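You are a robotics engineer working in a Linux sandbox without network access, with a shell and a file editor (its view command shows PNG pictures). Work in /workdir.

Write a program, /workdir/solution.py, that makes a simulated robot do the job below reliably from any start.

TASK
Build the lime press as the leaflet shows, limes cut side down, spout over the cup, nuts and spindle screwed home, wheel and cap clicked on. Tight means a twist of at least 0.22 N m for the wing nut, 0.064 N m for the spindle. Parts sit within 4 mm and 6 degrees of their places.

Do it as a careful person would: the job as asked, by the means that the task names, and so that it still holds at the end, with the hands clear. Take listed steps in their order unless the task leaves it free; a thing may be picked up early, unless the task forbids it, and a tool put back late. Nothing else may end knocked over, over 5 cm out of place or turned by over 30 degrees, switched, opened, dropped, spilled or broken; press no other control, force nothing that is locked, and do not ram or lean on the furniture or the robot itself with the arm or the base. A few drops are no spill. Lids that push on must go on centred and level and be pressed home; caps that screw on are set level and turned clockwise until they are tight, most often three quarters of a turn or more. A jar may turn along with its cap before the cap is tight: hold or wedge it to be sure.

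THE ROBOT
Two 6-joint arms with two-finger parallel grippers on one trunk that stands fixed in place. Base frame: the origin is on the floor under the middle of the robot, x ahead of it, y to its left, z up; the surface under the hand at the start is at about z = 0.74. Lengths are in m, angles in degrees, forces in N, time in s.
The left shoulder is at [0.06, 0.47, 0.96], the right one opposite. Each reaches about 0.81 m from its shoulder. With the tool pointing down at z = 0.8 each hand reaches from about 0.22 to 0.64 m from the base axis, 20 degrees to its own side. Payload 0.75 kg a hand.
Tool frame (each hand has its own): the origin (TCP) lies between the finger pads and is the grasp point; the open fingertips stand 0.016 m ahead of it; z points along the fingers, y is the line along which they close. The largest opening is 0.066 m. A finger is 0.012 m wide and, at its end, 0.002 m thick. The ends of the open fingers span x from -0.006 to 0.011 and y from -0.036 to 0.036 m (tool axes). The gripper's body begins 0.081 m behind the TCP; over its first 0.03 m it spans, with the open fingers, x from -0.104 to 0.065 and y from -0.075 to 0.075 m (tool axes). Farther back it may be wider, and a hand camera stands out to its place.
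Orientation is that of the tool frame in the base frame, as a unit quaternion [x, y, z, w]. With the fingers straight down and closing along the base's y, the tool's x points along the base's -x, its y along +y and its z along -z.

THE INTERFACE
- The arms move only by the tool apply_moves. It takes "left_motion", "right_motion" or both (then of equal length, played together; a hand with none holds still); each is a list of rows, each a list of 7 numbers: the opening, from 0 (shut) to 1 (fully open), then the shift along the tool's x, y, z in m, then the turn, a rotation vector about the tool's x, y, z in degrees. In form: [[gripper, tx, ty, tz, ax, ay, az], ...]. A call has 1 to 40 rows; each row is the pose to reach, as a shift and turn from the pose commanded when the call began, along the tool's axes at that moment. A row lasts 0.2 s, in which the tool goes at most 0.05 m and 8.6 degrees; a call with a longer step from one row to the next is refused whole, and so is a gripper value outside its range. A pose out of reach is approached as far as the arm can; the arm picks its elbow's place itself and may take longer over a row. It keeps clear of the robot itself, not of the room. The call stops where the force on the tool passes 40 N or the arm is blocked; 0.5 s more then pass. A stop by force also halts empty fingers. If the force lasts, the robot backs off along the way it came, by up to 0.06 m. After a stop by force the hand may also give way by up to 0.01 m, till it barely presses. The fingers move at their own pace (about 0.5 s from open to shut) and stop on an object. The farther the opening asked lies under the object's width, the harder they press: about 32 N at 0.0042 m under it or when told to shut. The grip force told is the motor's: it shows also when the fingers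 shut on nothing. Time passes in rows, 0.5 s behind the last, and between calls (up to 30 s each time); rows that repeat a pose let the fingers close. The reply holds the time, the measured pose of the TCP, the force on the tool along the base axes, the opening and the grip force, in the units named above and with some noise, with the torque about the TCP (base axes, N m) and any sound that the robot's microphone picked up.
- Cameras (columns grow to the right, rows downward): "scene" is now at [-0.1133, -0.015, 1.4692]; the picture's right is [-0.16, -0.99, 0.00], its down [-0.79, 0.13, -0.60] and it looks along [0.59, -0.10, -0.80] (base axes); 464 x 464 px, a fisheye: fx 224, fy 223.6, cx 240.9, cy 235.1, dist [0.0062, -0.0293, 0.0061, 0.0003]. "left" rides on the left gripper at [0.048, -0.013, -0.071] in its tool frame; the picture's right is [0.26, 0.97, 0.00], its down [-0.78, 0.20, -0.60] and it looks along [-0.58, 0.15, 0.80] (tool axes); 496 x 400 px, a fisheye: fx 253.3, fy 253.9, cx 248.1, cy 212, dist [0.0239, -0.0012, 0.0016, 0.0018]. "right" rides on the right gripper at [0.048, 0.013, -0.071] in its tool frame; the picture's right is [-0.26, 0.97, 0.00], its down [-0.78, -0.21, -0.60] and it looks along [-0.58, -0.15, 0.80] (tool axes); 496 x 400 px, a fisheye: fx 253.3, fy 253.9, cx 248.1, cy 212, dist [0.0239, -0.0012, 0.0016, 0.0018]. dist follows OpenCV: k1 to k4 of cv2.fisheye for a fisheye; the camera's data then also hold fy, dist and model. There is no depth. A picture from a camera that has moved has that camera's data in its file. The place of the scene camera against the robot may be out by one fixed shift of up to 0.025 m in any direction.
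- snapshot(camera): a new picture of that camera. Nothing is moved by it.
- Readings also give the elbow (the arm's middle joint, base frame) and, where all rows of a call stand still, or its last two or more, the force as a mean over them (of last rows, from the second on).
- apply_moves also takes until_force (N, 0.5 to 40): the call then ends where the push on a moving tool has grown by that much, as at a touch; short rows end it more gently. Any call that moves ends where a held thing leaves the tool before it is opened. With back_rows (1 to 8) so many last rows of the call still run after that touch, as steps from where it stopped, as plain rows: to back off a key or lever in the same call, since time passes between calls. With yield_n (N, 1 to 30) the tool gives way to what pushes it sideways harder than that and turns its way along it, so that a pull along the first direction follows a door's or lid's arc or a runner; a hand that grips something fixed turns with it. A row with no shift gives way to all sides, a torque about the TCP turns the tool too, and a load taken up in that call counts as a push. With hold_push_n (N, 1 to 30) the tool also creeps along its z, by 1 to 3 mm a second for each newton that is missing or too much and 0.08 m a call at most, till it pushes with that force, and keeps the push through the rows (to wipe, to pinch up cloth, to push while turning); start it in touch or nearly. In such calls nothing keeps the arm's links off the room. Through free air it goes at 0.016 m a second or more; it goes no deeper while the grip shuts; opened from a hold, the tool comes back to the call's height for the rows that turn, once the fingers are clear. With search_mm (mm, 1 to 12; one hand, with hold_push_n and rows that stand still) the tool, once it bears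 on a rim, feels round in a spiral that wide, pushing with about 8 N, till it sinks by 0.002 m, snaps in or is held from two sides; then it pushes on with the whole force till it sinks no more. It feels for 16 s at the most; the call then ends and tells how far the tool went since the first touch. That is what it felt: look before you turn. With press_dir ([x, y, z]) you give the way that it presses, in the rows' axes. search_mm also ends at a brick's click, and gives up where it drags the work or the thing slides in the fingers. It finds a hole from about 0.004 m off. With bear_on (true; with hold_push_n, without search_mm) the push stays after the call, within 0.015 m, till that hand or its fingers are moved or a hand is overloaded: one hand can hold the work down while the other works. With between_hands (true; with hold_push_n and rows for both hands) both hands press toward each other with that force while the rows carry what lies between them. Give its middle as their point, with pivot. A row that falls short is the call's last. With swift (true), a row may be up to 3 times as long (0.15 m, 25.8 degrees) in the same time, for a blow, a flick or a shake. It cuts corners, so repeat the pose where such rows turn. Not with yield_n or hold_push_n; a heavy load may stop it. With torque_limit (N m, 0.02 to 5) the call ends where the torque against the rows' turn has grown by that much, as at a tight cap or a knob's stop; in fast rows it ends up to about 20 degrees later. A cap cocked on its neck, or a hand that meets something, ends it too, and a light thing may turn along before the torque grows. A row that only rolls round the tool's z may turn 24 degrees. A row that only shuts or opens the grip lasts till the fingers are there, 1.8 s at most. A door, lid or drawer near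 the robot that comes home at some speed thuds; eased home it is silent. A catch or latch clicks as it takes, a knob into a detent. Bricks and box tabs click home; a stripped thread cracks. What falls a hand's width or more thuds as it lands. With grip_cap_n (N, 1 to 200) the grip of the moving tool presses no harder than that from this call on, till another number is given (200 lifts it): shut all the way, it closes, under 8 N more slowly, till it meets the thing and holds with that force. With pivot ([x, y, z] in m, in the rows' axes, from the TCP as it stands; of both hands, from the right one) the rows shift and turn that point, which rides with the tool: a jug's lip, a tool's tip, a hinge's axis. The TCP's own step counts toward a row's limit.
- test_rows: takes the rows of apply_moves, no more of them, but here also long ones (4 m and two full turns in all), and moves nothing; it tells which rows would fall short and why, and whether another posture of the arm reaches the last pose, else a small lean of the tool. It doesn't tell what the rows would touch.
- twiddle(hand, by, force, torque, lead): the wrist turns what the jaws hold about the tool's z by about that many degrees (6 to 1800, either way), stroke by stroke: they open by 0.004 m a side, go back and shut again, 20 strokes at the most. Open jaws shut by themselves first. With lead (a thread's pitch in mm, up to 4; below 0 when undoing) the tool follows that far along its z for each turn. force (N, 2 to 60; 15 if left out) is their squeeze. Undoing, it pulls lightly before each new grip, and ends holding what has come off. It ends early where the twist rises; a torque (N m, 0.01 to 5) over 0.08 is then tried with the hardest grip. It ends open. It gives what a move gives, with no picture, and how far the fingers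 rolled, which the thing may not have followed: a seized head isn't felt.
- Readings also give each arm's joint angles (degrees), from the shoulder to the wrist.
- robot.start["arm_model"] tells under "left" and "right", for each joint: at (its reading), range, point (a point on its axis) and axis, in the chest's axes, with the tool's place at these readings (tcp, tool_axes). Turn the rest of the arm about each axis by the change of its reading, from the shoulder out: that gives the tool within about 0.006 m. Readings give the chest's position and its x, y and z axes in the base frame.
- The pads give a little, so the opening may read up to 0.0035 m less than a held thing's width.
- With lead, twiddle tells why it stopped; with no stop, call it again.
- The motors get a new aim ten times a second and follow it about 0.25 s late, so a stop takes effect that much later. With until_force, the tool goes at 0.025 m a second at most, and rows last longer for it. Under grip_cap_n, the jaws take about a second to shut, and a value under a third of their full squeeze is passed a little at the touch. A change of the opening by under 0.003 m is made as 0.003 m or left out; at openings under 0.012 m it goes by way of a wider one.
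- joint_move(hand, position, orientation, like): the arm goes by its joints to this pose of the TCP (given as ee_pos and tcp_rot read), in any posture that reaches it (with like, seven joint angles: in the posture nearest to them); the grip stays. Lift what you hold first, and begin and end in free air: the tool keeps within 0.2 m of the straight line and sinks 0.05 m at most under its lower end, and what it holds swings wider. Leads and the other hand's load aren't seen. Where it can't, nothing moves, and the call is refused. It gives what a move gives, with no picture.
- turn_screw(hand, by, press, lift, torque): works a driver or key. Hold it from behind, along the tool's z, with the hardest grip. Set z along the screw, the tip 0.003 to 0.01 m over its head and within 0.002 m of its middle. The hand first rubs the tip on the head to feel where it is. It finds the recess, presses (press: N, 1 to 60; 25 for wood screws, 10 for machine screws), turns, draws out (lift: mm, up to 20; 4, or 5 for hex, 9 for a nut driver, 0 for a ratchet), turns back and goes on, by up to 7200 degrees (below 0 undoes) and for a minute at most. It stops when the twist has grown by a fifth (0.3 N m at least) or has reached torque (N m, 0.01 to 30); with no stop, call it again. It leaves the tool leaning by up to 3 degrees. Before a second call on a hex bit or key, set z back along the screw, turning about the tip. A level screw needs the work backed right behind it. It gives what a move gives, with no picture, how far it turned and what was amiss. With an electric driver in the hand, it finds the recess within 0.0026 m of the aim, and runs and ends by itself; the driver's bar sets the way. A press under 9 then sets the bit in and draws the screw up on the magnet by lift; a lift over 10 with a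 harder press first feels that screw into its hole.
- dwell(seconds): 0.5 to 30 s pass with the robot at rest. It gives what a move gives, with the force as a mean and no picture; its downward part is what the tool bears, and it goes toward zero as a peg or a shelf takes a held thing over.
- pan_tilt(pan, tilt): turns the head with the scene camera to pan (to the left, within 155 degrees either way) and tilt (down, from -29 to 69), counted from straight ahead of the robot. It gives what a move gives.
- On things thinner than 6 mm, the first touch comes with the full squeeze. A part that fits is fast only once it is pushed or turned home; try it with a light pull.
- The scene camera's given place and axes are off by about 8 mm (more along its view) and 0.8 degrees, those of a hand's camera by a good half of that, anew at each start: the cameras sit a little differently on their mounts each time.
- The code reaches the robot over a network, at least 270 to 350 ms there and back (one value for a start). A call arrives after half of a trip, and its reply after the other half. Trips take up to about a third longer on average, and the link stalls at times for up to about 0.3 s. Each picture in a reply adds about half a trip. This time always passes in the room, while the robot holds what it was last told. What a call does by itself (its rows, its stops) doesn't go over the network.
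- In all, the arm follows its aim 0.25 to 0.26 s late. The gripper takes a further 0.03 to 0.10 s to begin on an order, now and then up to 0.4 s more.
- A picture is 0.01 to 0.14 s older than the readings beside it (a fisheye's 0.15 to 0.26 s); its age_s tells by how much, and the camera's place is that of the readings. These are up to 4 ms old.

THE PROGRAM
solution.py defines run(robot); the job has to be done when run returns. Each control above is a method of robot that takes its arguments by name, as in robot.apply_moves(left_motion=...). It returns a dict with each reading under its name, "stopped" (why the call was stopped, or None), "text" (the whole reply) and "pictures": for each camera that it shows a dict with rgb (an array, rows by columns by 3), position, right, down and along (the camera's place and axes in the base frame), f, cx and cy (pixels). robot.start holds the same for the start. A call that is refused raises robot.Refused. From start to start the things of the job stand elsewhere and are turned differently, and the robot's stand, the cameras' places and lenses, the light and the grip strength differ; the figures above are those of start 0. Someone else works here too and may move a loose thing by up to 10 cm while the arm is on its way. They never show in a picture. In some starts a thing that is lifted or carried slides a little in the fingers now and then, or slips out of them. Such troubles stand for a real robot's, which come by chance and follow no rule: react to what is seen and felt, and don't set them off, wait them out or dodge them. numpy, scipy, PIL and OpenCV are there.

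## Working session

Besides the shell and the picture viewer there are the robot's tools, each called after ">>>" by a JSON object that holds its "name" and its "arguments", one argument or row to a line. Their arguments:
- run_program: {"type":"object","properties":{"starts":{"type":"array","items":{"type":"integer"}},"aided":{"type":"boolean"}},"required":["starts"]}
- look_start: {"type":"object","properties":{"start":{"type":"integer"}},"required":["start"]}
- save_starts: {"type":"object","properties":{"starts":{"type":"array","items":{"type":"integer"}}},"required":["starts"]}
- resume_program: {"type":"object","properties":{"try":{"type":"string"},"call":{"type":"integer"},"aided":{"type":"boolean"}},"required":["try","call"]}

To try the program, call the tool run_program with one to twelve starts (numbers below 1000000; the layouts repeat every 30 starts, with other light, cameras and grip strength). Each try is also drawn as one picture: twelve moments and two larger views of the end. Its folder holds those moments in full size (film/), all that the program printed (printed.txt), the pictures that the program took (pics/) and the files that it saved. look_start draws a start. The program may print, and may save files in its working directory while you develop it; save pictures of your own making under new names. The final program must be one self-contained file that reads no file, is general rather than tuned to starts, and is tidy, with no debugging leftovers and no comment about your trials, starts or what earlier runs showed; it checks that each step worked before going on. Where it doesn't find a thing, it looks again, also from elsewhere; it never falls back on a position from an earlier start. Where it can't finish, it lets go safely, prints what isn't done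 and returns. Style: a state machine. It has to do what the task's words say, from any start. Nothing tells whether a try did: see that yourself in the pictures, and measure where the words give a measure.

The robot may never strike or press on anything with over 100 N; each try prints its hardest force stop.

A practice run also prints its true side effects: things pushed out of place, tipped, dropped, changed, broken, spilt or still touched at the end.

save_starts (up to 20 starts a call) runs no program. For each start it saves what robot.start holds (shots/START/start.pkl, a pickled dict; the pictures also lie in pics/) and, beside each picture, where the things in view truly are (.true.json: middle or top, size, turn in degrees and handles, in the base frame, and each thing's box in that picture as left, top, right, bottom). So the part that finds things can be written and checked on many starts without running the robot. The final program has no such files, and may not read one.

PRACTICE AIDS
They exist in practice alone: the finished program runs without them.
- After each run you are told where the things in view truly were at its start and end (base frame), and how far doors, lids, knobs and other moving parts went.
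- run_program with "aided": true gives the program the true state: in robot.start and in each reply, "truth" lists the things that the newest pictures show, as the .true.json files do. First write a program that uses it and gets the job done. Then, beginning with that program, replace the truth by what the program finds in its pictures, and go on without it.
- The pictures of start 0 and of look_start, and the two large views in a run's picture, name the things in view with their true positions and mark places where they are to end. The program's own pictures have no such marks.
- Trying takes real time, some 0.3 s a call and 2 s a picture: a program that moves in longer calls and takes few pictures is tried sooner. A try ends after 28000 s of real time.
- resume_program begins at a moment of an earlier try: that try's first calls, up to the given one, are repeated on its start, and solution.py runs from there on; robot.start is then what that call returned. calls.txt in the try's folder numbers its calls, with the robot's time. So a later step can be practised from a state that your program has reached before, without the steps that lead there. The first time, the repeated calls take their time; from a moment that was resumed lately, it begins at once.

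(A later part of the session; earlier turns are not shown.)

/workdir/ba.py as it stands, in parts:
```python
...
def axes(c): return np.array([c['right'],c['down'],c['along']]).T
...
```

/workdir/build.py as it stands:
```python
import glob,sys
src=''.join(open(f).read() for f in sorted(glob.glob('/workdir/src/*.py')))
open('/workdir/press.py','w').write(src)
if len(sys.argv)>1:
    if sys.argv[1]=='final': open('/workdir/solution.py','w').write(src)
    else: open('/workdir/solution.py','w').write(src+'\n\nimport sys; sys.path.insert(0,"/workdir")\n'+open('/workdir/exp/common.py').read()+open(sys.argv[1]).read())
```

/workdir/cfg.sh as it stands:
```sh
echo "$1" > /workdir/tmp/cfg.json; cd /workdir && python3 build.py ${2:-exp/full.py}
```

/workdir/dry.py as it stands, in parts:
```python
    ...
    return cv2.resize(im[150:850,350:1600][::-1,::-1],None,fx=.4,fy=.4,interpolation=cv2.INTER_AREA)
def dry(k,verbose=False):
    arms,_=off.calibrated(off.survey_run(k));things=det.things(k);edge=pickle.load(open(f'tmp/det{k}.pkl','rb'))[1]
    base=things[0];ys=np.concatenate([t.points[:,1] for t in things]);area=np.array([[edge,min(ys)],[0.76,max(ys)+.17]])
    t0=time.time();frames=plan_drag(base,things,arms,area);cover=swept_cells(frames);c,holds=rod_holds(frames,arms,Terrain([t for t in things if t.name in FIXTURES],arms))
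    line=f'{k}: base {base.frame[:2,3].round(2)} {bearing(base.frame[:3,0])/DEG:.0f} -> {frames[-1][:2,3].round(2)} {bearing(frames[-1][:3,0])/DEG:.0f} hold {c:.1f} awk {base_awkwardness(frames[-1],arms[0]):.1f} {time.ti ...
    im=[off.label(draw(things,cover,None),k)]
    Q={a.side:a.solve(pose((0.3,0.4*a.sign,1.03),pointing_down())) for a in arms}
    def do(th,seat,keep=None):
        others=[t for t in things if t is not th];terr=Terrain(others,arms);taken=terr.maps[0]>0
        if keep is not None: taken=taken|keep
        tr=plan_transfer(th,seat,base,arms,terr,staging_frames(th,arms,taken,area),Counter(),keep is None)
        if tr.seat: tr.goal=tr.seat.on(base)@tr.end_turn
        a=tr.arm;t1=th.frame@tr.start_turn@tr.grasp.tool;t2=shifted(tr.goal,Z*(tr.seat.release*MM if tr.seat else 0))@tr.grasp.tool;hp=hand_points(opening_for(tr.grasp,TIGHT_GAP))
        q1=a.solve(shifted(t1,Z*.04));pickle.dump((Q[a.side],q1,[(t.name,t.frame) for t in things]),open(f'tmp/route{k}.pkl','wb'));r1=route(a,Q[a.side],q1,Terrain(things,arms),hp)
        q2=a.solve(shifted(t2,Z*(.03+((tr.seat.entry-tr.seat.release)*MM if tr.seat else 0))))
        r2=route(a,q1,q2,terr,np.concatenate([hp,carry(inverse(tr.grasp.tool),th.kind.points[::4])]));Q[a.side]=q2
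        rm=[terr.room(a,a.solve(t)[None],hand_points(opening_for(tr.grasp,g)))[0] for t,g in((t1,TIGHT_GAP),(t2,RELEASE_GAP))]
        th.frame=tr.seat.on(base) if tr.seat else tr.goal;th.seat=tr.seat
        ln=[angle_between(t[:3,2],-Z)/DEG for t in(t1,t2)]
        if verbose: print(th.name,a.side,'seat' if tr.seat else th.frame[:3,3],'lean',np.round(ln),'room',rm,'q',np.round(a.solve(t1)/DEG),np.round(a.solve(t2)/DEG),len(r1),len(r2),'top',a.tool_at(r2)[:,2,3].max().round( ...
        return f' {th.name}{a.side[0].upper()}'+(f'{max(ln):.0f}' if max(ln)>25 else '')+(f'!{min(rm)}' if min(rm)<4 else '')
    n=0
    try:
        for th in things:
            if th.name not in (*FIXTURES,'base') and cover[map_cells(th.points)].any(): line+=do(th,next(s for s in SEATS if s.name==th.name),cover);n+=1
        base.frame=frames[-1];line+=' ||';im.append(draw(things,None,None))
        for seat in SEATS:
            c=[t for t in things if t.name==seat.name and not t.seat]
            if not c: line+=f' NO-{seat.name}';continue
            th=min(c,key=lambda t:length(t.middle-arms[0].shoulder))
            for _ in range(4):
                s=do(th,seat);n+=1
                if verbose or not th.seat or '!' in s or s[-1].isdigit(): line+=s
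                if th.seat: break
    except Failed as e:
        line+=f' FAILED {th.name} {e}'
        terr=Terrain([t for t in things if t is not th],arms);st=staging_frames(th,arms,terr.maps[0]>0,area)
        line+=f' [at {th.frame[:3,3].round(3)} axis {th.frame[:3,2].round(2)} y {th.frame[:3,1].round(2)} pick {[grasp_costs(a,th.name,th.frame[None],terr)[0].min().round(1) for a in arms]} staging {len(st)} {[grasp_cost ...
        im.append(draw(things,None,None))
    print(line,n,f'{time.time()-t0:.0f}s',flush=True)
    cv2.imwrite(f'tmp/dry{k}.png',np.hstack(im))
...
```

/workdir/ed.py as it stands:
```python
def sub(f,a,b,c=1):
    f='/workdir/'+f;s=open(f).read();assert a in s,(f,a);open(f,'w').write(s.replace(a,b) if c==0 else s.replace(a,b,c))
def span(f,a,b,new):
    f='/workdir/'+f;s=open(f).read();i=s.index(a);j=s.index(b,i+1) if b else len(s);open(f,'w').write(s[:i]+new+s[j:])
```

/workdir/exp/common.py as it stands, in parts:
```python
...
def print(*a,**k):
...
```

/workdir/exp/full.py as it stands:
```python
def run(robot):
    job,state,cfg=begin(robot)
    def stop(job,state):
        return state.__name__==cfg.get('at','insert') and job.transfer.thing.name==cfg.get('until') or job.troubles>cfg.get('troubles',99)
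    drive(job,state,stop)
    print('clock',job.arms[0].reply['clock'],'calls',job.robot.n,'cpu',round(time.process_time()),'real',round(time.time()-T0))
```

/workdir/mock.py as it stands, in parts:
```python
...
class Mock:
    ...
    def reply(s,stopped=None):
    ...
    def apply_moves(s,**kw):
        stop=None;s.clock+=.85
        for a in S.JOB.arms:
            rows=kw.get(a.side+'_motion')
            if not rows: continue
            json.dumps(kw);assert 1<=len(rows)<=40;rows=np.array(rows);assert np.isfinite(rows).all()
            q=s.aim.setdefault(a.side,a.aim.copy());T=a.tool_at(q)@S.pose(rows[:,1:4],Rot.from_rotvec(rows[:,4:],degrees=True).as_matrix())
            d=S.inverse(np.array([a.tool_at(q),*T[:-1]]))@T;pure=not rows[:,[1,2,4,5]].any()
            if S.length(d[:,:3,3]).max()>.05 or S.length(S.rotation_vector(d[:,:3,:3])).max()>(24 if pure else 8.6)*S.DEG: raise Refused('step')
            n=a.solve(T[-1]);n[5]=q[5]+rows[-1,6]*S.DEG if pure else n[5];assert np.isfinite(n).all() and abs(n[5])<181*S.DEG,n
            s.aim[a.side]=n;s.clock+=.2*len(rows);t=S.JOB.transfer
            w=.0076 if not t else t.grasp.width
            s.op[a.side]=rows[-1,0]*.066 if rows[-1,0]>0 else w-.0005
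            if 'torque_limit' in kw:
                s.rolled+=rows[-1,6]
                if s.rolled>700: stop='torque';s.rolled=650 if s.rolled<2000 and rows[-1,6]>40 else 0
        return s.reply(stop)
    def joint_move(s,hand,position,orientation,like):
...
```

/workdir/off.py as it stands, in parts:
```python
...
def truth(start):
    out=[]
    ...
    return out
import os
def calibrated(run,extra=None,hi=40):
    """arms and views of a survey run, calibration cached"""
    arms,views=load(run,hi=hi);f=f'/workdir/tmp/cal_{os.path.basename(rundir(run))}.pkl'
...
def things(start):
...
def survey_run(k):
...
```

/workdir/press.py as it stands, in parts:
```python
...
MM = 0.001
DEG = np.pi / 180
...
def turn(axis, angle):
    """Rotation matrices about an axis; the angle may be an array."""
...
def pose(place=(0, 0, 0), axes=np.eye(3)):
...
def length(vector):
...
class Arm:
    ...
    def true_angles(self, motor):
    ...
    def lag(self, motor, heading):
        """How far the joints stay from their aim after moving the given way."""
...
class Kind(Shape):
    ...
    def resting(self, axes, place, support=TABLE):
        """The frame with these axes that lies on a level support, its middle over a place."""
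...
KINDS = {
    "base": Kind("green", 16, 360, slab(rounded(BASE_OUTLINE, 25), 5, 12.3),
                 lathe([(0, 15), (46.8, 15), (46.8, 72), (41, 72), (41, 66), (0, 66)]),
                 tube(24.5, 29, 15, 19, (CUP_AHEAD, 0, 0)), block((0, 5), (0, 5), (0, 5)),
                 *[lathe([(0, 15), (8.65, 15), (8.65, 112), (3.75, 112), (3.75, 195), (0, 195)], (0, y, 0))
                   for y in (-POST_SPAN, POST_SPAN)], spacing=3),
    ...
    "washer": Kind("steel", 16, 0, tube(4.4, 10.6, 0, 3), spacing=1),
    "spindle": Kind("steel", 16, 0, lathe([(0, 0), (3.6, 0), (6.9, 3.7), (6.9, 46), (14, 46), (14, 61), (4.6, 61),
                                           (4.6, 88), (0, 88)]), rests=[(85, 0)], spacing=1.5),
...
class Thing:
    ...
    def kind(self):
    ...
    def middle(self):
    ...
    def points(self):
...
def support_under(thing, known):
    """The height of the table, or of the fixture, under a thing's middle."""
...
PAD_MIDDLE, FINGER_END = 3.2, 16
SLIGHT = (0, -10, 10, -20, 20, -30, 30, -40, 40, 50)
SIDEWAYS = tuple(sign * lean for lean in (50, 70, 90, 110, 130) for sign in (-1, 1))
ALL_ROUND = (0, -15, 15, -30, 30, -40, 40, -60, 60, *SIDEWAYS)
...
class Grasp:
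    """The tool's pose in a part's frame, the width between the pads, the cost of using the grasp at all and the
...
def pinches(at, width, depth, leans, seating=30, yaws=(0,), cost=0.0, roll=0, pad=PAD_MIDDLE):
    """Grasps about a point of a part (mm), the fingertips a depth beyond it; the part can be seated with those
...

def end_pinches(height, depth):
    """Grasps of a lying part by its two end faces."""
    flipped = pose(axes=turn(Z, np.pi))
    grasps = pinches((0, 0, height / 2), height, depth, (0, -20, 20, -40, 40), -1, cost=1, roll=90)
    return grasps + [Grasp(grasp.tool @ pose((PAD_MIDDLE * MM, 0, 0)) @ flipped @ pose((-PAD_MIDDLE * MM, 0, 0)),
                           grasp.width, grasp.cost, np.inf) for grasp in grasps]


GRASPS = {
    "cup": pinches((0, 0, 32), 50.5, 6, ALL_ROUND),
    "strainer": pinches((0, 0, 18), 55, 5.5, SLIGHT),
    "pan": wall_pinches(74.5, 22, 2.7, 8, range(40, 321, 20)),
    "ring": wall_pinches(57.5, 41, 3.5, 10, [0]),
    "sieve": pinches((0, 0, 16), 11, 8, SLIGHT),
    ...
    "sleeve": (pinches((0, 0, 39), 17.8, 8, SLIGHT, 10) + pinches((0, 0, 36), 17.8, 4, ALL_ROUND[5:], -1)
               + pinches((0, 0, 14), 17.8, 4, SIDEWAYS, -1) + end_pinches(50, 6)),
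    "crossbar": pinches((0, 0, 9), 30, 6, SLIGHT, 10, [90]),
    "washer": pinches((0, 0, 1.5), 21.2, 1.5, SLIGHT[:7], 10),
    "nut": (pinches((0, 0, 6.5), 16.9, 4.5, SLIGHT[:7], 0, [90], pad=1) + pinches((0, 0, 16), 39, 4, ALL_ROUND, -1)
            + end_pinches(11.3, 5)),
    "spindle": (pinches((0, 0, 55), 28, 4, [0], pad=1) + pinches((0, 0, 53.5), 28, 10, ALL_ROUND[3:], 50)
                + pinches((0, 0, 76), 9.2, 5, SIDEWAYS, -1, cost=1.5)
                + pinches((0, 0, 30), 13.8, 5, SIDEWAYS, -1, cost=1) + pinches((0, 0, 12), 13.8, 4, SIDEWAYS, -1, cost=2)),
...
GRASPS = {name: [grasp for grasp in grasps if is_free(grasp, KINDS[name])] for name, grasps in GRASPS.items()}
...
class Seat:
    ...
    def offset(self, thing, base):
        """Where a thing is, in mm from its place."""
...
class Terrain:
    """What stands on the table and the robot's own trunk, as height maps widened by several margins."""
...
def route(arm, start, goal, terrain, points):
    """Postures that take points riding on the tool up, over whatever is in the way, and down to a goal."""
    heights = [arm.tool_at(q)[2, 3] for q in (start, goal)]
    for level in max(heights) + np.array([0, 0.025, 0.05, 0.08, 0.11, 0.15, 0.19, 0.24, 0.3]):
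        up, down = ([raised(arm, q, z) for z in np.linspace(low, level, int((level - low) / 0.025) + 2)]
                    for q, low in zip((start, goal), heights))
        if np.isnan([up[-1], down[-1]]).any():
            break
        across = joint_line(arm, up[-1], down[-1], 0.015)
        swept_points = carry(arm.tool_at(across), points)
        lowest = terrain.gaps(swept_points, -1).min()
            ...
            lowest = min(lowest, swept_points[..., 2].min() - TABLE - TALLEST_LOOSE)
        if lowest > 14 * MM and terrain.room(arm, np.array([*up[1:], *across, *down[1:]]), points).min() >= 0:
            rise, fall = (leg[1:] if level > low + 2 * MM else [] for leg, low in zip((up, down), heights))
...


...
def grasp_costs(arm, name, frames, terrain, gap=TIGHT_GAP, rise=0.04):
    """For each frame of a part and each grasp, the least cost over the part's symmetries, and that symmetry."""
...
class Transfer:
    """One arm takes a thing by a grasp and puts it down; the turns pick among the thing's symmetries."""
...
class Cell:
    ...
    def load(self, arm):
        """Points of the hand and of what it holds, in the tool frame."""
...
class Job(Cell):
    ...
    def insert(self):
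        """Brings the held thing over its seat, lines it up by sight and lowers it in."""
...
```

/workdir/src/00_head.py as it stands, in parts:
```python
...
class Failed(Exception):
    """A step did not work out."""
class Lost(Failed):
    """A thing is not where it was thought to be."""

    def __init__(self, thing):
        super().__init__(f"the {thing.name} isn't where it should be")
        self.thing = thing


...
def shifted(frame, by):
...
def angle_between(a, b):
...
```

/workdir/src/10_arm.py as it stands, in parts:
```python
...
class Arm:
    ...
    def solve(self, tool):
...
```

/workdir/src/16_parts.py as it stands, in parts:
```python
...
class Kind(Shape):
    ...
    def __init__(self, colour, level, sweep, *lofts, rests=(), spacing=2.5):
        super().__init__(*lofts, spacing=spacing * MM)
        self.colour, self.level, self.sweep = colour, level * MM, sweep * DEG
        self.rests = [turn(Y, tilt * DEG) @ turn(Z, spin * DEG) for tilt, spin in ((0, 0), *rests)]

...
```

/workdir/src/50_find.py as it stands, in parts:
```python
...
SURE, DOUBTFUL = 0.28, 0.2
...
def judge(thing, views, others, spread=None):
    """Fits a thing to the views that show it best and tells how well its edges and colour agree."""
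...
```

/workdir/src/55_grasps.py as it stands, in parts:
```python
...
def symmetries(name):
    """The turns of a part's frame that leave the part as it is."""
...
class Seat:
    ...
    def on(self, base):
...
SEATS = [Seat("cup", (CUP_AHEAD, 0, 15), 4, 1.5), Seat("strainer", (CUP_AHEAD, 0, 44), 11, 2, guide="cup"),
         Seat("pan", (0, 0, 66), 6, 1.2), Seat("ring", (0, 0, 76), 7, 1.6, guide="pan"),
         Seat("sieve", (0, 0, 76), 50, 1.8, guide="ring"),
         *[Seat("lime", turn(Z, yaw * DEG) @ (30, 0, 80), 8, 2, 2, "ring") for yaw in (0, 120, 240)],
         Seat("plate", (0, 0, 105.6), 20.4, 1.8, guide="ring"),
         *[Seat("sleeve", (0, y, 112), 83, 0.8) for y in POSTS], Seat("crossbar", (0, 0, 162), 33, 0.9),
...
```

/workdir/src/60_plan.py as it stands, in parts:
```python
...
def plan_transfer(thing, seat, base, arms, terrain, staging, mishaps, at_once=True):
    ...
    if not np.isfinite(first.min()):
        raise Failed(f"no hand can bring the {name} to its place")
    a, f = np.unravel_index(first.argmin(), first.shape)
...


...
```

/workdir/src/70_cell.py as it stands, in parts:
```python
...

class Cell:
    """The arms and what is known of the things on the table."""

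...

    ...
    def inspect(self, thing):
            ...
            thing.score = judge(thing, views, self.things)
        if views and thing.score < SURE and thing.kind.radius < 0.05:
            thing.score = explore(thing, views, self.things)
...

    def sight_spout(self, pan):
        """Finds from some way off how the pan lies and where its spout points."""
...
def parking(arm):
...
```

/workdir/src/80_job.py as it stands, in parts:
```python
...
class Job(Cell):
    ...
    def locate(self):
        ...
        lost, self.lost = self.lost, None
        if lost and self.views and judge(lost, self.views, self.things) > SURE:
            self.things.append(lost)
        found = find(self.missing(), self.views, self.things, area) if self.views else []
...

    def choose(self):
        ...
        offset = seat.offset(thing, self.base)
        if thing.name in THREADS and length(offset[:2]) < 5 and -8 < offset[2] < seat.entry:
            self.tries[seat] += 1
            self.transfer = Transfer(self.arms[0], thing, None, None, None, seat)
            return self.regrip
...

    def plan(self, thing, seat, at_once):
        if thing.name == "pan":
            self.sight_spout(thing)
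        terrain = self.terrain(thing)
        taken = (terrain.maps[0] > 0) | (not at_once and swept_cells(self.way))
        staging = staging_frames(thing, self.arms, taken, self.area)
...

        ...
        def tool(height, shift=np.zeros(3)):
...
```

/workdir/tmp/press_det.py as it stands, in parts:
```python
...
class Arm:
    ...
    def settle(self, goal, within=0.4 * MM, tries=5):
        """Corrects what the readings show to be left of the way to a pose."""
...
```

```bash
cd /workdir && python3 - <<'E'
from ed import *
A,G,C,J,PL='src/10_arm.py','src/55_grasps.py','src/70_cell.py','src/80_job.py','src/60_plan.py'
span(G,'def end_pinches(height, depth):','GRASPS = {','''def end_pinches(height, depth, leans, over_axis=0.0):
    """Grasps of a lying part by its two end faces."""
    flip = pose((PAD_MIDDLE * MM, 0, 0), turn(Z, np.pi)) @ pose((-PAD_MIDDLE * MM, 0, 0))
    grasps = pinches((over_axis, 0, height / 2), height, depth, leans, -1, cost=1 + over_axis / 2, roll=90)
    return grasps + [Grasp(grasp.tool @ flip, grasp.width, grasp.cost, np.inf) for grasp in grasps]


def skew_pinches(at, width, depth, skew):
    """Grasps of a lying part that are turned to either side of square."""
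    return [Grasp(pose(np.array(at) * [1, side, 1] * MM, turn(X, side * skew * DEG)) @ grasp.tool, width * MM, 3, np.inf)
            for side in (1, -1) for grasp in pinches((0, 0, 0), width, depth, (40, 55, 125, 140, -40, -55, -125, -140))]


''')
sub(G,'end_pinches(50, 6)','end_pinches(50, 6, (0, -20, 20, -40, 40, -50, 50))')
span(G,'    "nut": (pinches','    "spindle"','''    "nut": (pinches((0, 0, 6.5), 16.9, 4.5, SLIGHT[:7], 0, [90], pad=1) + pinches((0, 0, 16), 39, 4, ALL_ROUND, -1)
            + skew_pinches((0, 0.85, 12.5), 38, 5.5, 20) + end_pinches(11.3, 5, (0, -20, 20))
            + end_pinches(11.3, 3, (-35, 35, -50, 50), 5.5)),
''')
sub(G,'for lean in (50, 70, 90, 110, 130) for','for lean in (50, 70, 90, 110, 130, 140) for')
sub(PL,'np.array([*up[1:], *across, *down[1:]])','np.array([*up[3:], *across, *down[1:]])')
E
python3 build.py exp/full.py; cat > tmp/t1.py <<'E'
import sys;sys.path.insert(0,'/workdir')
import off,det,press as P,numpy as np,pickle
from press import *
np.set_printoptions(precision=2,suppress=True,linewidth=200)
arms,_=off.calibrated(off.survey_run(8));a=arms[1];terr=Terrain([],arms)
print({k:len(v) for k,v in GRASPS.items()},[(round(g.width*1e3),round(g.cost,1)) for g in GRASPS['nut'][27:]])
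for name in ('nut','sleeve','spindle'):
  for roll in (0,20)[:1+(name=='nut')]:
    out=[]
    for yaw in range(0,360,15):
        best=0
        for r in np.arange(.6,.77,.01):
            f=KINDS[name].resting(turn(Z,yaw*DEG)@KINDS[name].rests[1]@turn(Z,roll*DEG),a.shoulder[:2]+[r,0])
            if np.isfinite(grasp_costs(a,name,f[None],terr)[0].min()): best=r
        out.append(round(best*100))
    print(name,roll,out)
E
python3 tmp/t1.py
```

```text
{'cup': 21, 'strainer': 10, 'pan': 283, 'ring': 14, 'sieve': 10, 'lime': 8, 'plate': 10, 'sleeve': 52, 'crossbar': 10, 'washer': 7, 'nut': 56, 'spindle': 47, 'wheel': 10, 'cap': 21} [(39, 0.0), (38, 3), (38, 3), (38, 3), (38, 3), (38, 3), (38, 3), (38, 3), (38, 3), (38, 3), (38, 3), (38, 3), (38, 3), (38, 3), (38, 3), (38, 3), (38, 3), (11, 1.0), (11, 1.0), (11, 1.0), (11, 1.0), (11, 3.8), (11, 3.8), (11, 3.8), (11, 3.8), (11, 3.8), (11, 3.8), (11, 3.8), (11, 3.8)]
nut 0 [71, 72, 71, 70, 70, 72, 72, 71, 69, 70, 71, 72, 72, 72, 71, 70, 69, 71, 72, 72, 70, 70, 71, 72]
nut 20 [0, 60, 63, 65, 67, 68, 68, 68, 67, 65, 62, 0, 0, 0, 61, 66, 69, 72, 65, 72, 70, 67, 63, 60]
sleeve 0 [73, 72, 72, 70, 69, 71, 72, 71, 69, 70, 72, 72, 73, 72, 72, 70, 69, 71, 72, 71, 69, 70, 72, 72]
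spindle 0 [75, 75, 74, 73, 72, 72, 72, 72, 73, 75, 75, 74, 73, 74, 75, 75, 73, 72, 72, 72, 72, 73, 74, 75]
```

```bash
cd /workdir && cat > tmp/t1.py <<'E'
import sys;sys.path.insert(0,'/workdir')
import off,det,press as P,numpy as np,pickle
from press import *
np.set_printoptions(precision=2,suppress=True,linewidth=200)
S=np.array([[.06,.47],[.06,-.47]])
for k in range(30):
    print(k,end=' ')
    T=det.truth(k)
    for t in det.things(k):
        if t.name=='nut': print('up' if t.frame[2,2]>.9 else f'roll{np.degrees(np.arcsin(t.frame[2,1])):.0f} pitch{np.degrees(np.arcsin(t.frame[2,2])):.0f}',f'r{length(S-t.middle[:2]).min():.2f} low{(t.points[:,2].min()-.74)*1e3:.0f} s{t.score:.2f}',end=' | ')
    print([round(c[2],3) for n,c,_ in T if n=='nut'])
E
python3 tmp/t1.py | sed 's/np.float64//g'
```

```text
0 roll-1 pitch0 r0.50 low8 s0.46 | roll3 pitch-1 r0.31 low1 s0.36 | [(0.748)]
1 roll-2 pitch-2 r0.41 low-1 s0.40 | roll-0 pitch-1 r0.32 low7 s0.30 | [(0.748)]
2 roll1 pitch1 r0.48 low0 s0.30 | roll-4 pitch0 r0.42 low1 s0.30 | [(0.748)]
3 roll-14 pitch-4 r0.70 low-6 s0.23 | roll-0 pitch0 r0.36 low9 s0.41 | [(0.748)]
4 roll2 pitch1 r0.36 low0 s0.33 | roll1 pitch-15 r0.39 low-1 s0.31 | [(0.748), (0.748)]
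5 roll1 pitch-3 r0.53 low8 s0.47 | roll-0 pitch9 r0.25 low-0 s0.39 | [(0.756)]
6 roll3 pitch4 r0.56 low0 s0.34 | roll2 pitch-2 r0.50 low1 s0.36 | [(0.748)]
7 roll-1 pitch-8 r0.46 low9 s0.38 | roll-1 pitch-1 r0.31 low-1 s0.36 | [(0.748)]
8 roll-0 pitch2 r0.35 low-0 s0.33 | roll-1 pitch1 r0.44 low-1 s0.32 | [(0.748)]
9 roll-0 pitch-3 r0.37 low0 s0.37 | roll1 pitch2 r0.41 low0 s0.29 | [(0.748)]
10 roll-2 pitch7 r0.37 low-1 s0.27 | roll-2 pitch3 r0.50 low-0 s0.36 | [(0.756)]
11 roll5 pitch1 r0.34 low-0 s0.45 | roll2 pitch3 r0.68 low0 s0.38 | [(0.748)]
12 roll-0 pitch0 r0.56 low0 s0.38 | roll-4 pitch-0 r0.26 low1 s0.40 | [(0.748)]
13 roll-4 pitch-0 r0.30 low-1 s0.37 | roll-16 pitch2 r0.49 low-1 s0.42 | [(0.748)]
14 roll1 pitch-3 r0.43 low-0 s0.36 | roll-5 pitch-4 r0.35 low-1 s0.31 | [(0.747)]
15 roll-1 pitch-2 r0.58 low8 s0.37 | roll8 pitch2 r0.50 low1 s0.32 | [(0.756)]
16 roll2 pitch-3 r0.68 low0 s0.32 | roll-0 pitch-0 r0.29 low0 s0.45 | [(0.748)]
17 roll-1 pitch-1 r0.45 low-0 s0.37 | roll2 pitch-2 r0.41 low-1 s0.38 | [(0.748)]
18 roll4 pitch-7 r0.55 low1 s0.32 | roll-3 pitch5 r0.68 low1 s0.29 | [(0.748)]
19 roll-0 pitch-2 r0.30 low1 s0.33 | roll-18 pitch7 r0.29 low6 s0.29 | [(0.756)]
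20 roll7 pitch-3 r0.70 low1 s0.31 | roll1 pitch-2 r0.44 low0 s0.34 | [(0.748)]
21 roll-2 pitch4 r0.43 low1 s0.37 | roll-1 pitch-0 r0.60 low7 s0.37 | [(0.748)]
22 roll2 pitch2 r0.55 low7 s0.37 | roll2 pitch-8 r0.32 low10 s0.31 | [(0.756)]
23 roll1 pitch-4 r0.49 low0 s0.40 | roll-5 pitch-1 r0.34 low0 s0.38 | [(0.748)]
24 roll-1 pitch-3 r0.49 low7 s0.43 | roll1 pitch-4 r0.67 low-1 s0.31 | [(0.756)]
25 roll1 pitch3 r0.36 low-0 s0.39 | up r0.48 low7 s0.47 | [(0.748)]
26 roll2 pitch5 r0.42 low-1 s0.34 | roll1 pitch5 r0.45 low-2 s0.39 | [(0.748)]
27 roll0 pitch-1 r0.55 low7 s0.41 | roll-1 pitch-0 r0.51 low-0 s0.35 | [(0.748)]
28 roll9 pitch2 r0.69 low-6 s0.22 | roll7 pitch-3 r0.52 low2 s0.34 | [(0.748)]
29 roll4 pitch-9 r0.35 low10 s0.29 | roll-0 pitch-4 r0.67 low1 s0.31 | [(0.756)]
```

```bash
cd /workdir && python3 - <<'E'
from ed import *
A,G,C,J,PL='src/10_arm.py','src/55_grasps.py','src/70_cell.py','src/80_job.py','src/60_plan.py'
sub(C,'''class Cell:''','''def settle(thing, others):
    """Levels a thing that seems a little tilted, and raises it if it seems sunk into what it lies on."""
    ups = (np.array(thing.kind.rests)[:, 2] @ symmetries(thing.name)[:, :3, :3]).reshape(-1, 3) @ thing.frame[:3, :3].T
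    up = ups[ups[:, 2].argmax()]
    if angle_between(up, Z) < 15 * DEG:
        thing.frame = pose(thing.middle, swing(up, Z) @ thing.frame[:3, :3]) @ pose(-thing.kind.middle)
    thing.frame = shifted(thing.frame, np.clip(support_under(thing, others) - thing.points[:, 2].min(), 0, 0.008) * Z)


class Cell:''')
sub(J,'''            self.sight_spout(thing)
        terrain = self.terrain(thing)''','''            self.sight_spout(thing)
        settle(thing, self.things)
        terrain = self.terrain(thing)''')
sub(PL,'''raise Failed(f"no hand can bring the {name} to its place")''','''raise Lost(thing, "can't be brought to its place as it seems to lie")''')
sub('src/00_head.py','''    """A thing is not where it was thought to be."""

    def __init__(self, thing):
        super().__init__(f"the {thing.name} isn't where it should be")''','''    """A thing has to be looked for anew."""

    def __init__(self, thing, why="isn't where it should be"):
        super().__init__(f"the {thing.name} {why}")''')
sub('dry.py',"others=[t for t in things if t is not th];terr","settle(th,things);others=[t for t in things if t is not th];terr")
sub('dry.py',"base.frame=frames[-1];","base.frame=frames[-1];Q.update({a.side:a.solve(parking(a)) for a in arms});")
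sub('dry.py',"        for seat in SEATS:\n","        for seat in SEATS:\n            if ONLY and seat.name not in ONLY:\n                c=[t for t in things if t.name==seat.name and not t.seat]\n                if c: c[0].seat=seat;c[0].frame=seat.on(base)\n                continue\n")
sub('dry.py',"def dry(k,","import os\nONLY=os.environ.get('ONLY','').split()\ndef dry(k,")
E
sed -n 45,120p src/00_head.py
```

```text
def inverse(frame):
    back = np.swapaxes(frame[..., :3, :3], -1, -2)
    return pose(-(back @ frame[..., :3, 3:])[..., 0], back)


def carry(frame, points):
    """Points given in a frame, in the frame's parent."""
    points = np.asarray(points, float)
    moved = np.atleast_2d(points) @ np.swapaxes(frame[..., :3, :3], -1, -2) + frame[..., None, :3, 3]
    return moved[..., 0, :] if points.ndim == 1 else moved


def shifted(frame, by):
    return pose(frame[..., :3, 3] + by, frame[..., :3, :3])


def twist(step):
    """The pose of a shift and a rotation vector."""
    return pose(step[:3], cv2.Rodrigues(np.array(step[3:], float))[0])


def rotation_vector(axes):
    return Rotation.from_matrix(axes).as_rotvec()


def length(vector):
    return np.linalg.norm(vector, axis=-1)


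def unit(vector):
    return vector / (length(vector)[..., None] + 1e-12)


def wrap(angle):
    return (angle + np.pi) % (2 * np.pi) - np.pi


def bearing(vector):
    return np.arctan2(vector[..., 1], vector[..., 0])


def angle_between(a, b):
    return np.arccos(np.clip((unit(a) * unit(b)).sum(-1), -1, 1))


def swung(axes, toward):
    """The axes turned by the least angle that brings their z into a direction."""
    pivot = np.cross(axes[:, 2], unit(toward))
    return turn(pivot, angle_between(axes[:, 2], toward)) @ axes


def pointing_down(yaw=0.0, lean=0.0, roll=0.0):
    """Tool axes with the fingers down, the tips leaning toward the yaw direction."""
    return turn(Z, yaw) @ turn(Y, -np.asarray(lean)) @ turn(X, roll) @ np.diag([-1.0, 1.0, -1.0])


def between(start, end, step=0.025, angle=5 * DEG):
    """Poses along the straight way from start (left out) to end."""
    way = end[:3, 3] - start[:3, 3]
    spin = rotation_vector(start[:3, :3].T @ end[:3, :3])
    count = int(np.ceil(max(length(way) / step, length(spin) / angle, 1)))
    share = np.arange(1, count + 1)[:, None] / count
    return pose(start[:3, 3] + share * way, start[:3, :3] @ Rotation.from_rotvec(share * spin).as_matrix())


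def robust_fit(misses, start, sigma, scale, rounds=3):
    """Gauss-Newton with Cauchy weights; sigma is each unknown's spread about zero."""
    x = np.array(start, float)
    for _ in range(rounds):
        miss = misses(x)
        slope = np.array([(misses(x + step) - miss) / 1e-3 for step in np.diag(sigma * 1e-3)]).T
        weighted = slope.T / (1 + (miss / scale) ** 2)
        normal = weighted @ slope + np.eye(len(x))
        x -= sigma * np.linalg.solve(normal, weighted @ miss + x / sigma)
    return x
```

```bash
cd /workdir && python3 - <<'E'
from ed import *
A,G,C,J,PL='src/10_arm.py','src/55_grasps.py','src/70_cell.py','src/80_job.py','src/60_plan.py'
span('src/00_head.py','def swung(axes, toward):','def pointing_down','''def swing(a, b):
    """The least turn that brings one direction into another."""
    return turn(np.cross(a, b), angle_between(a, b))


def swung(axes, toward):
    """The axes swung so that their z points in a direction."""
    return swing(axes[:, 2], toward) @ axes


''')
sub(J,'''        if lost and self.views and judge(lost, self.views, self.things) > SURE:
''','''        if lost and self.views and (explore if lost.kind.small else judge)(lost, self.views, self.things) > SURE:
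''')
sub('src/16_parts.py','''self.colour, self.level, self.sweep = colour, level * MM, sweep * DEG''','''self.colour, self.level, self.sweep, self.small = colour, level * MM, sweep * DEG, self.radius < 0.05''')
sub('src/50_find.py','thing.kind.radius < 0.05','thing.kind.small',0)
sub(C,'thing.kind.radius < 0.05','thing.kind.small',0)
E
python3 build.py exp/full.py; time ONLY="nut spindle" bash par.sh dry.py "[3,8,16,20,28,29,11,18,24,21]" | sed 's/base.*||//' | cut -c1-250
```

```text
3:  nutR50 nutR50!0 nutL50 spindleR spindleL45 10 21s
8:  nutR60 spindleR spindleL45 8 12s
11:  nutR40 nutR50 nutR50 spindleR29 spindleL50 10 19s
16:  FAILED nut the nut can't be brought to its place as it seems to lie [at [0.573 0.025 0.749] axis [0.42 0.91 0.  ] y [-0.91  0.42 -0.  ] pick [(inf), (inf)] staging 336 [(0.8), (0.9)]] 3 14s
18:  nutR nutR50 nutR40 nutR50 spindleR spindleL45 11 24s
20:  nutR50 nutR50!0 nutL50 spindleL45 10 20s
21:  nutR nutR50 nutR60 spindleR29 spindleL45 8 17s
24:  nutR nutR50 nutR50 spindleR25 spindleL45 9 22s
28:  nutR35 nutR50 nutR50 spindleL30 spindleL55 9 20s
29:  nutR50 nutR35 nutR50 spindleR spindleL45 8 21s
real	1m38.931s
user	3m10.559s
sys	0m1.710s
```

```bash
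cd /workdir && cat > tmp/t1.py <<'E'
import sys;sys.path.insert(0,'/workdir')
import off,det,press as P,numpy as np,pickle
from press import *
np.set_printoptions(precision=2,suppress=True,linewidth=200)
arms,_=off.calibrated(off.survey_run(16));things=det.things(16)
th=[t for t in things if t.name=='nut'][0];settle(th,things);print(th.middle,[(t.name,t.middle.round(2)) for t in things if length(t.middle-th.middle)<.2])
for label,terr in (('empty',Terrain([],arms)),('start',Terrain([t for t in things if t is not th],arms)),('nobase',Terrain([t for t in things[1:] if t is not th],arms))):
  for a in arms:
    c=grasp_costs(a,'nut',th.frame[None],terr)[0][0];print(label,a.side,[(i,round(c[i],1)) for i in np.flatnonzero(np.isfinite(c))])
E
python3 tmp/t1.py | sed 's/np.float64//g;s/np.int64//g'
```

```text
[0.58 0.04 0.75] [('base', array([0.47, 0.1 , 0.84])), ('leaflet', array([0.67, 0.07, 0.87])), ('sleeve', array([ 0.62, -0.02,  0.76])), ('spindle', array([ 0.49, -0.05,  0.76])), ('nut', array([0.58, 0.04, 0.75]))]
empty left [((49), (7.0)), ((51), (8.0)), ((53), (7.2)), ((55), (8.1))]
empty right []
start left []
start right []
nobase left [((49), (7.0)), ((51), (8.0)), ((53), (7.2)), ((55), (8.1))]
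nobase right []
```

View /workdir/tmp/dry16.png

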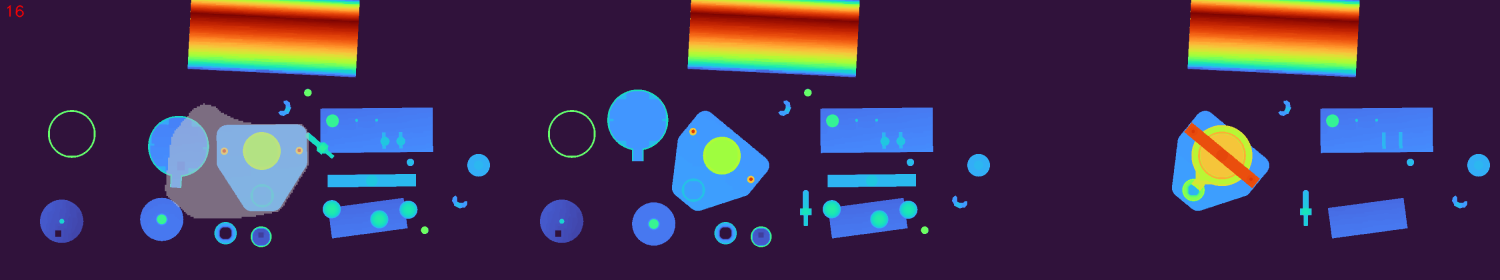

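```bash
cd /workdir && cat > tmp/t1.py <<'E'
import sys;sys.path.insert(0,'/workdir')
import off,det,press as P,numpy as np,pickle
from press import *
np.set_printoptions(precision=1,suppress=True,linewidth=200)
s=pickle.load(open('shots/0/start.pkl','rb'));m=s['arm_model']['right']
print(type(m),[ (j['range'],j['at']) for j in (m['joints'] if isinstance(m,dict) and 'joints' in m else m)])
o=[]
for k in range(30):
    arms,_=off.calibrated(off.survey_run(k))
    for a in arms:
        q=np.array([0,66,35,0,25,0])*DEG;o.append((a.true_angles(q)-q)/DEG)
o=np.array(o);print(o.mean(0),o.std(0),o.min(0),o.max(0));print(a.lag(q,np.ones(6))/DEG,a.lag(q,-np.ones(6))/DEG)
E
python3 tmp/t1.py; grep -n "joint_margin\|JOINT_" src/*.py | cut -c1-150
```

```text
src/10_arm.py:9:JOINT_LOW = np.array([-120, -100, 22, -130, 6, -170]) * DEG
src/10_arm.py:10:JOINT_HIGH = np.array([120, 68, 172, 130, 122, 170]) * DEG
src/10_arm.py:43:def joint_margin(q):
src/10_arm.py:45:    return np.nan_to_num(np.minimum(q - JOINT_LOW, JOINT_HIGH - q).min(-1), nan=-1)
src/10_arm.py:190:        if joint_margin(path).min() < -3 * DEG:
src/60_plan.py:95:    return np.clip(up, np.minimum(JOINT_LOW, q), np.maximum(JOINT_HIGH, q))
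src/60_plan.py:137:    margin = np.minimum(joint_margin(q), joint_margin(above_q)) / DEGTraceback (most recent call last):
  File "/workdir/tmp/t1.py", line 6, in <module>
    print(type(m),[ (j['range'],j['at']) for j in (m['joints'] if isinstance(m,dict) and 'joints' in m else m)])
                     ~^^^^^^^^^
TypeError: string indices must be integers, not 'str'
```

```bash
cd /workdir && sed -i "s/^print(type(m).*/print(str(m)[:900])/" tmp/t1.py && python3 tmp/t1.py
```

```text
{'at': [39.69, 3.3, 0.0, 88.07, 0.01, 89.41, 39.56], 'range': [[-175.0, 175.0], [-104.0, 70.0], [0.0, 0.0], [2.0, 178.0], [-175.0, 175.0], [-105.0, 126.0], [-175.0, 175.0]], 'point': [[0.06, -0.47, -0.048], [0.06, -0.47, 0.0], [0.06, -0.47, 0.0], [0.119, -0.421, 0.2961], [0.2729, -0.2933, 0.2913], [0.3498, -0.2295, 0.2889], [0.3487, -0.2304, 0.1841]], 'axis': [[0.0, 0.0, 1.0], [-0.6386, 0.7695, 0.0], [0.0, 0.0, 0.0], [-0.6386, 0.7695, 0.0], [0.7693, 0.6385, -0.024], [-0.6386, 0.7695, 0.0002], [-0.0106, -0.0086, -0.9999]], 'slides': [False, False, False, False, False, False, False], 'tcp': [0.3478, -0.2312, 0.0892], 'tool_axes': [[-1.0, -0.0014, 0.0098], [-0.0014, 1.0, -0.0086], [-0.0098, -0.0086, -0.9999]]}
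[-0.3 -0.  -0.1  0.4  0.4  0. ] [0.9 0.2 0.5 2.5 1.5 2.5] [-2.3 -0.5 -1.2 -5.9 -3.1 -6.8] [1.9 0.4 1.  7.1 3.7 5. ]
[-0.1  0.5 -0.  -0.2 -0.1 -0.1] [0.1 2.  0.9 0.2 0.4 0.1]
```

```bash
cd /workdir && sed -i 's/JOINT_HIGH = np.array(\[120, 68,/JOINT_HIGH = np.array([120, 71,/' src/10_arm.py && python3 build.py exp/full.py; time ONLY="nut" bash par.sh dry.py "[16,3,20,18]" | sed 's/base.*||//' | cut -c1-250; bash cfg.sh '{"resume":["027",1114],"troubles":2,"state":"choose"}' && timeout 500 python3 mock.py 2>&1 | tail -25;  python3 tr.py mock | cut -c1-700
```

```text
3:  nutR50 nutR35 nutL50 8 16s
16:  nutR50 nutL nutR50 nutR50 9 22s
18:  nutR nutR50 nutR40 nutR50 9 23s
20:  nutR50 nutR35 nutL50 9 19s
Traceback (most recent call last):
  File "/workdir/mock.py", line 39, in <module>
    if __name__=='__main__': S.run(Mock())
                             ~~~~~^^^^^^^^
  File "/workdir/solution.py", line 2310, in run
    drive(job,state,stop)
    ~~~~~^^^^^^^^^^^^^^^^
  File "/workdir/solution.py", line 2293, in drive
    say('STATE',state.__name__,*((t.arm.side,t.thing.name,'seat' if t.seat else 'stage',f'w{t.grasp.width*1e3:.0f} lean{angle_between(t.grasp.tool[:3,2],-Z)/DEG:.0f}') if t and state.__name__ not in('choose','drag','locate','search') else ()))
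                                                                                            ^^^^^^^^^^^^^
AttributeError: 'NoneType' object has no attribute 'width'

real	0m42.683s
user	1m20.517s
sys	0m0.961s
```

```bash
cd /workdir && python3 - <<'E'
from ed import *
sub('src/80_job.py','Transfer(self.arms[0], thing, None, None, None, seat)','Transfer(self.arms[0], thing, GRASPS[thing.name][0], None, None, seat)')
sub('mock.py',"return s.reply(stop)","r=s.reply(stop)\n        if S.JOB.transfer and S.JOB.transfer.thing.name=='wheel' and S.JOB.transfer.seat and S.JOB.arms[0].tool[2,3]<.955 and S.JOB.held and S.JOB.tries[S.JOB.transfer.seat]: r['heard']='snap'\n        return r")
E
bash cfg.sh '{"resume":["027",1114],"troubles":6,"state":"choose"}' && timeout 500 python3 mock.py 2>&1 | tail -25;  python3 tr.py mock | cut -c1-900
```

```text
screw: the spindle doesn't get tight
screw: the spindle doesn't get tight
screw: the spindle doesn't get tight
screw: the spindle doesn't get tight
not done: spindle, wheel, cap
clock 861.8500000000049 calls 1415 cpu 9 real 8
 |1114 regrip. |1122 screw PRINT screw: the spindle doesn't get tight |1164 recover
1165 left spindle seat w28 lean30. |1174 insert............. |1193 screw |1193 regrip. |1203 screw PRINT screw: the spindle doesn't get tight |1247 recover
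1248 left spindle seat w28 lean30. |1257 insert............. |1276 screw |1276 regrip. |1286 screw PRINT screw: the spindle doesn't get tight |1330 recover
1331 left spindle seat w28 lean30. |1340 insert............. |1359 screw |1359 regrip. |1369 screw PRINT screw: the spindle doesn't get tight |1413 recover |1414 finish |1415 report PRINT not done: spindle, wheel, cap PRINT clock 861.8500000000049 calls 1415 cpu 9 real 8
```

```bash
cd /workdir && python3 - <<'E'
from ed import *
sub('src/80_job.py','length(offset[:2]) < 5 and -8 < offset[2] < seat.entry:','length(offset[:2]) < 5 and offset[2] < seat.entry and thing.frame[2, 2] > 0.9:')
sub('mock.py',"s.rolled=650 if","s.rolled=690 if")
E
bash cfg.sh '{"resume":["027",1114],"troubles":6,"state":"choose"}' && timeout 500 python3 mock.py 2>&1 | tail -25;  python3 tr.py mock | cut -c1-900; cat tr.py
```

```text
the press is built; the cap may not be quite home
clock 435.85000000000304 calls 1368 cpu 9 real 8
 |1114 regrip. |1122 screw |1132 check CHECK spindle [ 0.1 -0.1 0. ] [-0.2 0. 83.4] True
1136 right wheel stage w56 lean20. |1146 put_down.
1153 left wheel seat w56 lean0. |1163 insert.. |1171 click |1174 check CHECK wheel [-0. 0. 0.] [0.2 0.1 0. ] True
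1178 right cap stage w18 lean0. |1188 put_down.
1195 left cap seat w18 lean0. |1205 insert.. |1213 click............ |1229 press.............. |1249 check CHECK cap [-0. 0. 0.] [0.2 0.1 0. ] False
1253 left cap seat w18 lean0. |1262 insert.. |1270 click............ |1286 press.............. |1306 check CHECK cap [-0. 0. 0.] [0.2 0.1 0. ] False
1310 left cap seat w18 lean0. |1319 insert.. |1327 click............ |1343 press.............. |1363 check CHECK cap [-0. 0. 0.] [0.2 0.1 0. ] True |1367 finish |1368 report PRINT the press is built the cap may not be quite home PRINT clock 435.85000000000304 calls 1368 cpu 9 real 8
"""python3 tr.py RUN [lo hi] : trace summary or a range of calls"""
import sys,dev
L=open(dev.rundir(sys.argv[1])+'/trace.txt').read().split('\n')
if len(sys.argv)>2:
    lo,hi=int(sys.argv[2]),int(sys.argv[3]) if len(sys.argv)>3 else 1e9;n=0
    for l in L:
        if l[:1].isdigit(): n=int(l.split()[0])
        l=l.split("['stops so")[0]
        if lo<=n<=hi and l: print(' '.join(l.split())[:200])
else:
    out=''
    for l in L:
        l=l.split("['stops so")[0];w=l.split()
        if not w: continue
        if not l[:1].isdigit(): out+='\n'+l
        elif w[2]=='STATE':
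            if w[3]=='pick': out+=f'\n{w[0]} '+' '.join(w[4:])
            elif w[3]!='choose': out+=f' |{w[0]} {w[3]}'
        elif w[2]=='NOTE': out+='\n   '+w[0]+' '+' '.join(w[3:]);continue
        elif w[2] in('CHECK','PRINT') or 'missing' in l: out+=' '+' '.join(w[2:])
        elif 'TOUCH' in l: out+='.'
        if "['" in l and 'missing' not in l: out+=' '+l[l.index("['"):][:70]
    print(out)
```

```bash
cd /workdir && bash cfg.sh '{"troubles":7}'
```

```text
(no output)
```

>>> {"name": "run_program", "arguments": {
  "starts": [33]
}}

```text
start 33: the program ran to its end; ended at 861 s after 388 calls; force stops 0; side effects: none; picture: runs/030_start33/film.png
truly, at the start (base frame, m): screw press base middle [0.433, 0.09, 0.837], turned -90.0 degrees; juice cup middle [0.267, 0.031, 0.76], turned -37.0 degrees; pip strainer middle [0.271, 0.151, 0.751], turned -86.0 degrees; juice pan middle [0.472, 0.307, 0.754], turned -92.0 degrees; slotted press ring middle [0.602, 0.495, 0.765], turned -15.0 degrees; brass sieve middle [0.363, 0.529, 0.752], turned 136.0 degrees; lime half middle [0.295, -0.094, 0.757], turned -33.0 degrees; lime half middle [0.344, -0.395, 0.753], turned 75.0 degrees; lime half middle [0.332, -0.259, 0.761], turned 95.0 degrees; press plate middle [0.307, 0.334, 0.759], turned -89.0 degrees; crossbar middle [0.411, -0.201, 0.75], turned -82.0 degrees; washer middle [0.497, -0.22, 0.757], turned -90.0 degrees; brass sleeve middle [0.662, -0.344, 0.765], turned 119.0 degrees; washer middle [0.497, -0.26, 0.757], turned -90.0 degrees; wing nut middle [0.68, -0.126, 0.748], turned 112.0 degrees; wing nut middle [0.299, -0.202, 0.756], turned -8.0 degrees
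truly, at the end (base frame, m): screw press base middle [0.428, 0.198, 0.837], turned -125.0 degrees; juice cup middle [0.371, 0.237, 0.774], turned -11.0 degrees; pip strainer middle [0.371, 0.237, 0.794], turned -76.0 degrees; juice pan middle [0.458, 0.187, 0.82], turned -156.0 degrees; slotted press ring middle [0.465, 0.171, 0.841], turned -132.0 degrees; brass sieve middle [0.464, 0.173, 0.828], turned 9.0 degrees; lime half middle [0.452, 0.201, 0.833], turned 169.0 degrees; lime half middle [0.494, 0.168, 0.833], turned -158.0 degrees; lime half middle [0.446, 0.148, 0.833], turned 89.0 degrees; press plate middle [0.294, 0.35, 0.759], turned -89.0 degrees; crossbar middle [0.411, -0.201, 0.75], turned -82.0 degrees; brass sleeve middle [0.571, 0.024, 0.765], turned -79.0 degrees; washer middle [0.497, -0.221, 0.757], turned -90.0 degrees; brass sleeve middle [0.662, -0.344, 0.765], turned 119.0 degrees; wing nut middle [0.295, -0.201, 0.756], turned -8.0 degrees; spindle middle [0.394, -0.051, 0.753], turned 42.0 degrees
pick: the left hand has come down on something
pick: the left hand has come down on something
pick: the lime isn't where it should be
choose: the lime can't be brought to its place as it seems to lie
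choose: the lime can't be brought to its place as it seems to lie
choose: the lime can't be brought to its place as it seems to lie
choose: the lime can't be brought to its place as it seems to lie
choose: the lime can't be brought to its place as it seems to lie
clock 860.3 calls 388 cpu 98 real 721
```

```bash
cd /workdir; python3 tr.py 030 | cut -c1-420
```

```text
 |0 survey |38 locate [('nut', 0.3)] missing []
46 left pan stage w3 lean0. |55 put_down.
62 left plate stage w23 lean0. |71 put_down.
78 right spindle stage w9 lean90. |88 put_down. |95 drag
113 left cup seat w50 lean0. |122 insert. |133 check CHECK cup [ 0.1 -1. 0.5] [-0.1 -1. -0. ] True
137 left strainer seat w55 lean0. |147 insert.. |158 check CHECK strainer [-0.1 -1.1 -0.2] [0. 0.4 0. ] True
166 left pan seat w3 lean0. |175 insert.. |185 check CHECK pan [0.2 0.4 0. ] [-0.3 0.3 -0.1] True
190 left ring seat w4 lean0. |199 insert.. |209 check CHECK ring [ 0.8 -0.3 0.3] [-0.1 -0.1 -0. ] True
213 left sieve seat w11 lean0. |222 insert.. |232 check CHECK sieve [-0.4 -0.6 -0.4] [-0.3 0.3 -0. ] True
236 left lime seat w44 lean25. |249 insert.. |260 check CHECK lime [-1.1 -0.1 0. ] [ 0.1 0.4 -0. ] True
264 right lime stage w44 lean0. |274 put_down.
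281 left lime seat w44 lean25. |291 insert.. |301 check CHECK lime [-0.6 -0.2 2.3] [-0. -0. -0.] True
305 right lime stage w44 lean0. |315 put_down.
322 left lime seat w44 lean25. |333 insert.. |343 check CHECK lime [-2.7 -0.8 2.5] [ 0. -0. 0.] False
347 left lime seat w44 lean25 PRINT pick: the left hand has come down on something |352 recover
353 left lime seat w44 lean25 PRINT pick: the left hand has come down on something |358 recover
359 left lime seat w44 lean25 PRINT pick: the lime isn't where it should be |363 recover |364 search |368 locate [('nut', 0.3)] missing [] PRINT choose: the lime can't be brought to its place as it seems to lie |368 recover |369 search |373 locate [('nut', 0.3)] missing [] PRINT choose: the lime can't be brought to its place as it seems to lie |373 recover |374 search |378 locate [('nut', 0.3)] missing [] PRINT choos
```

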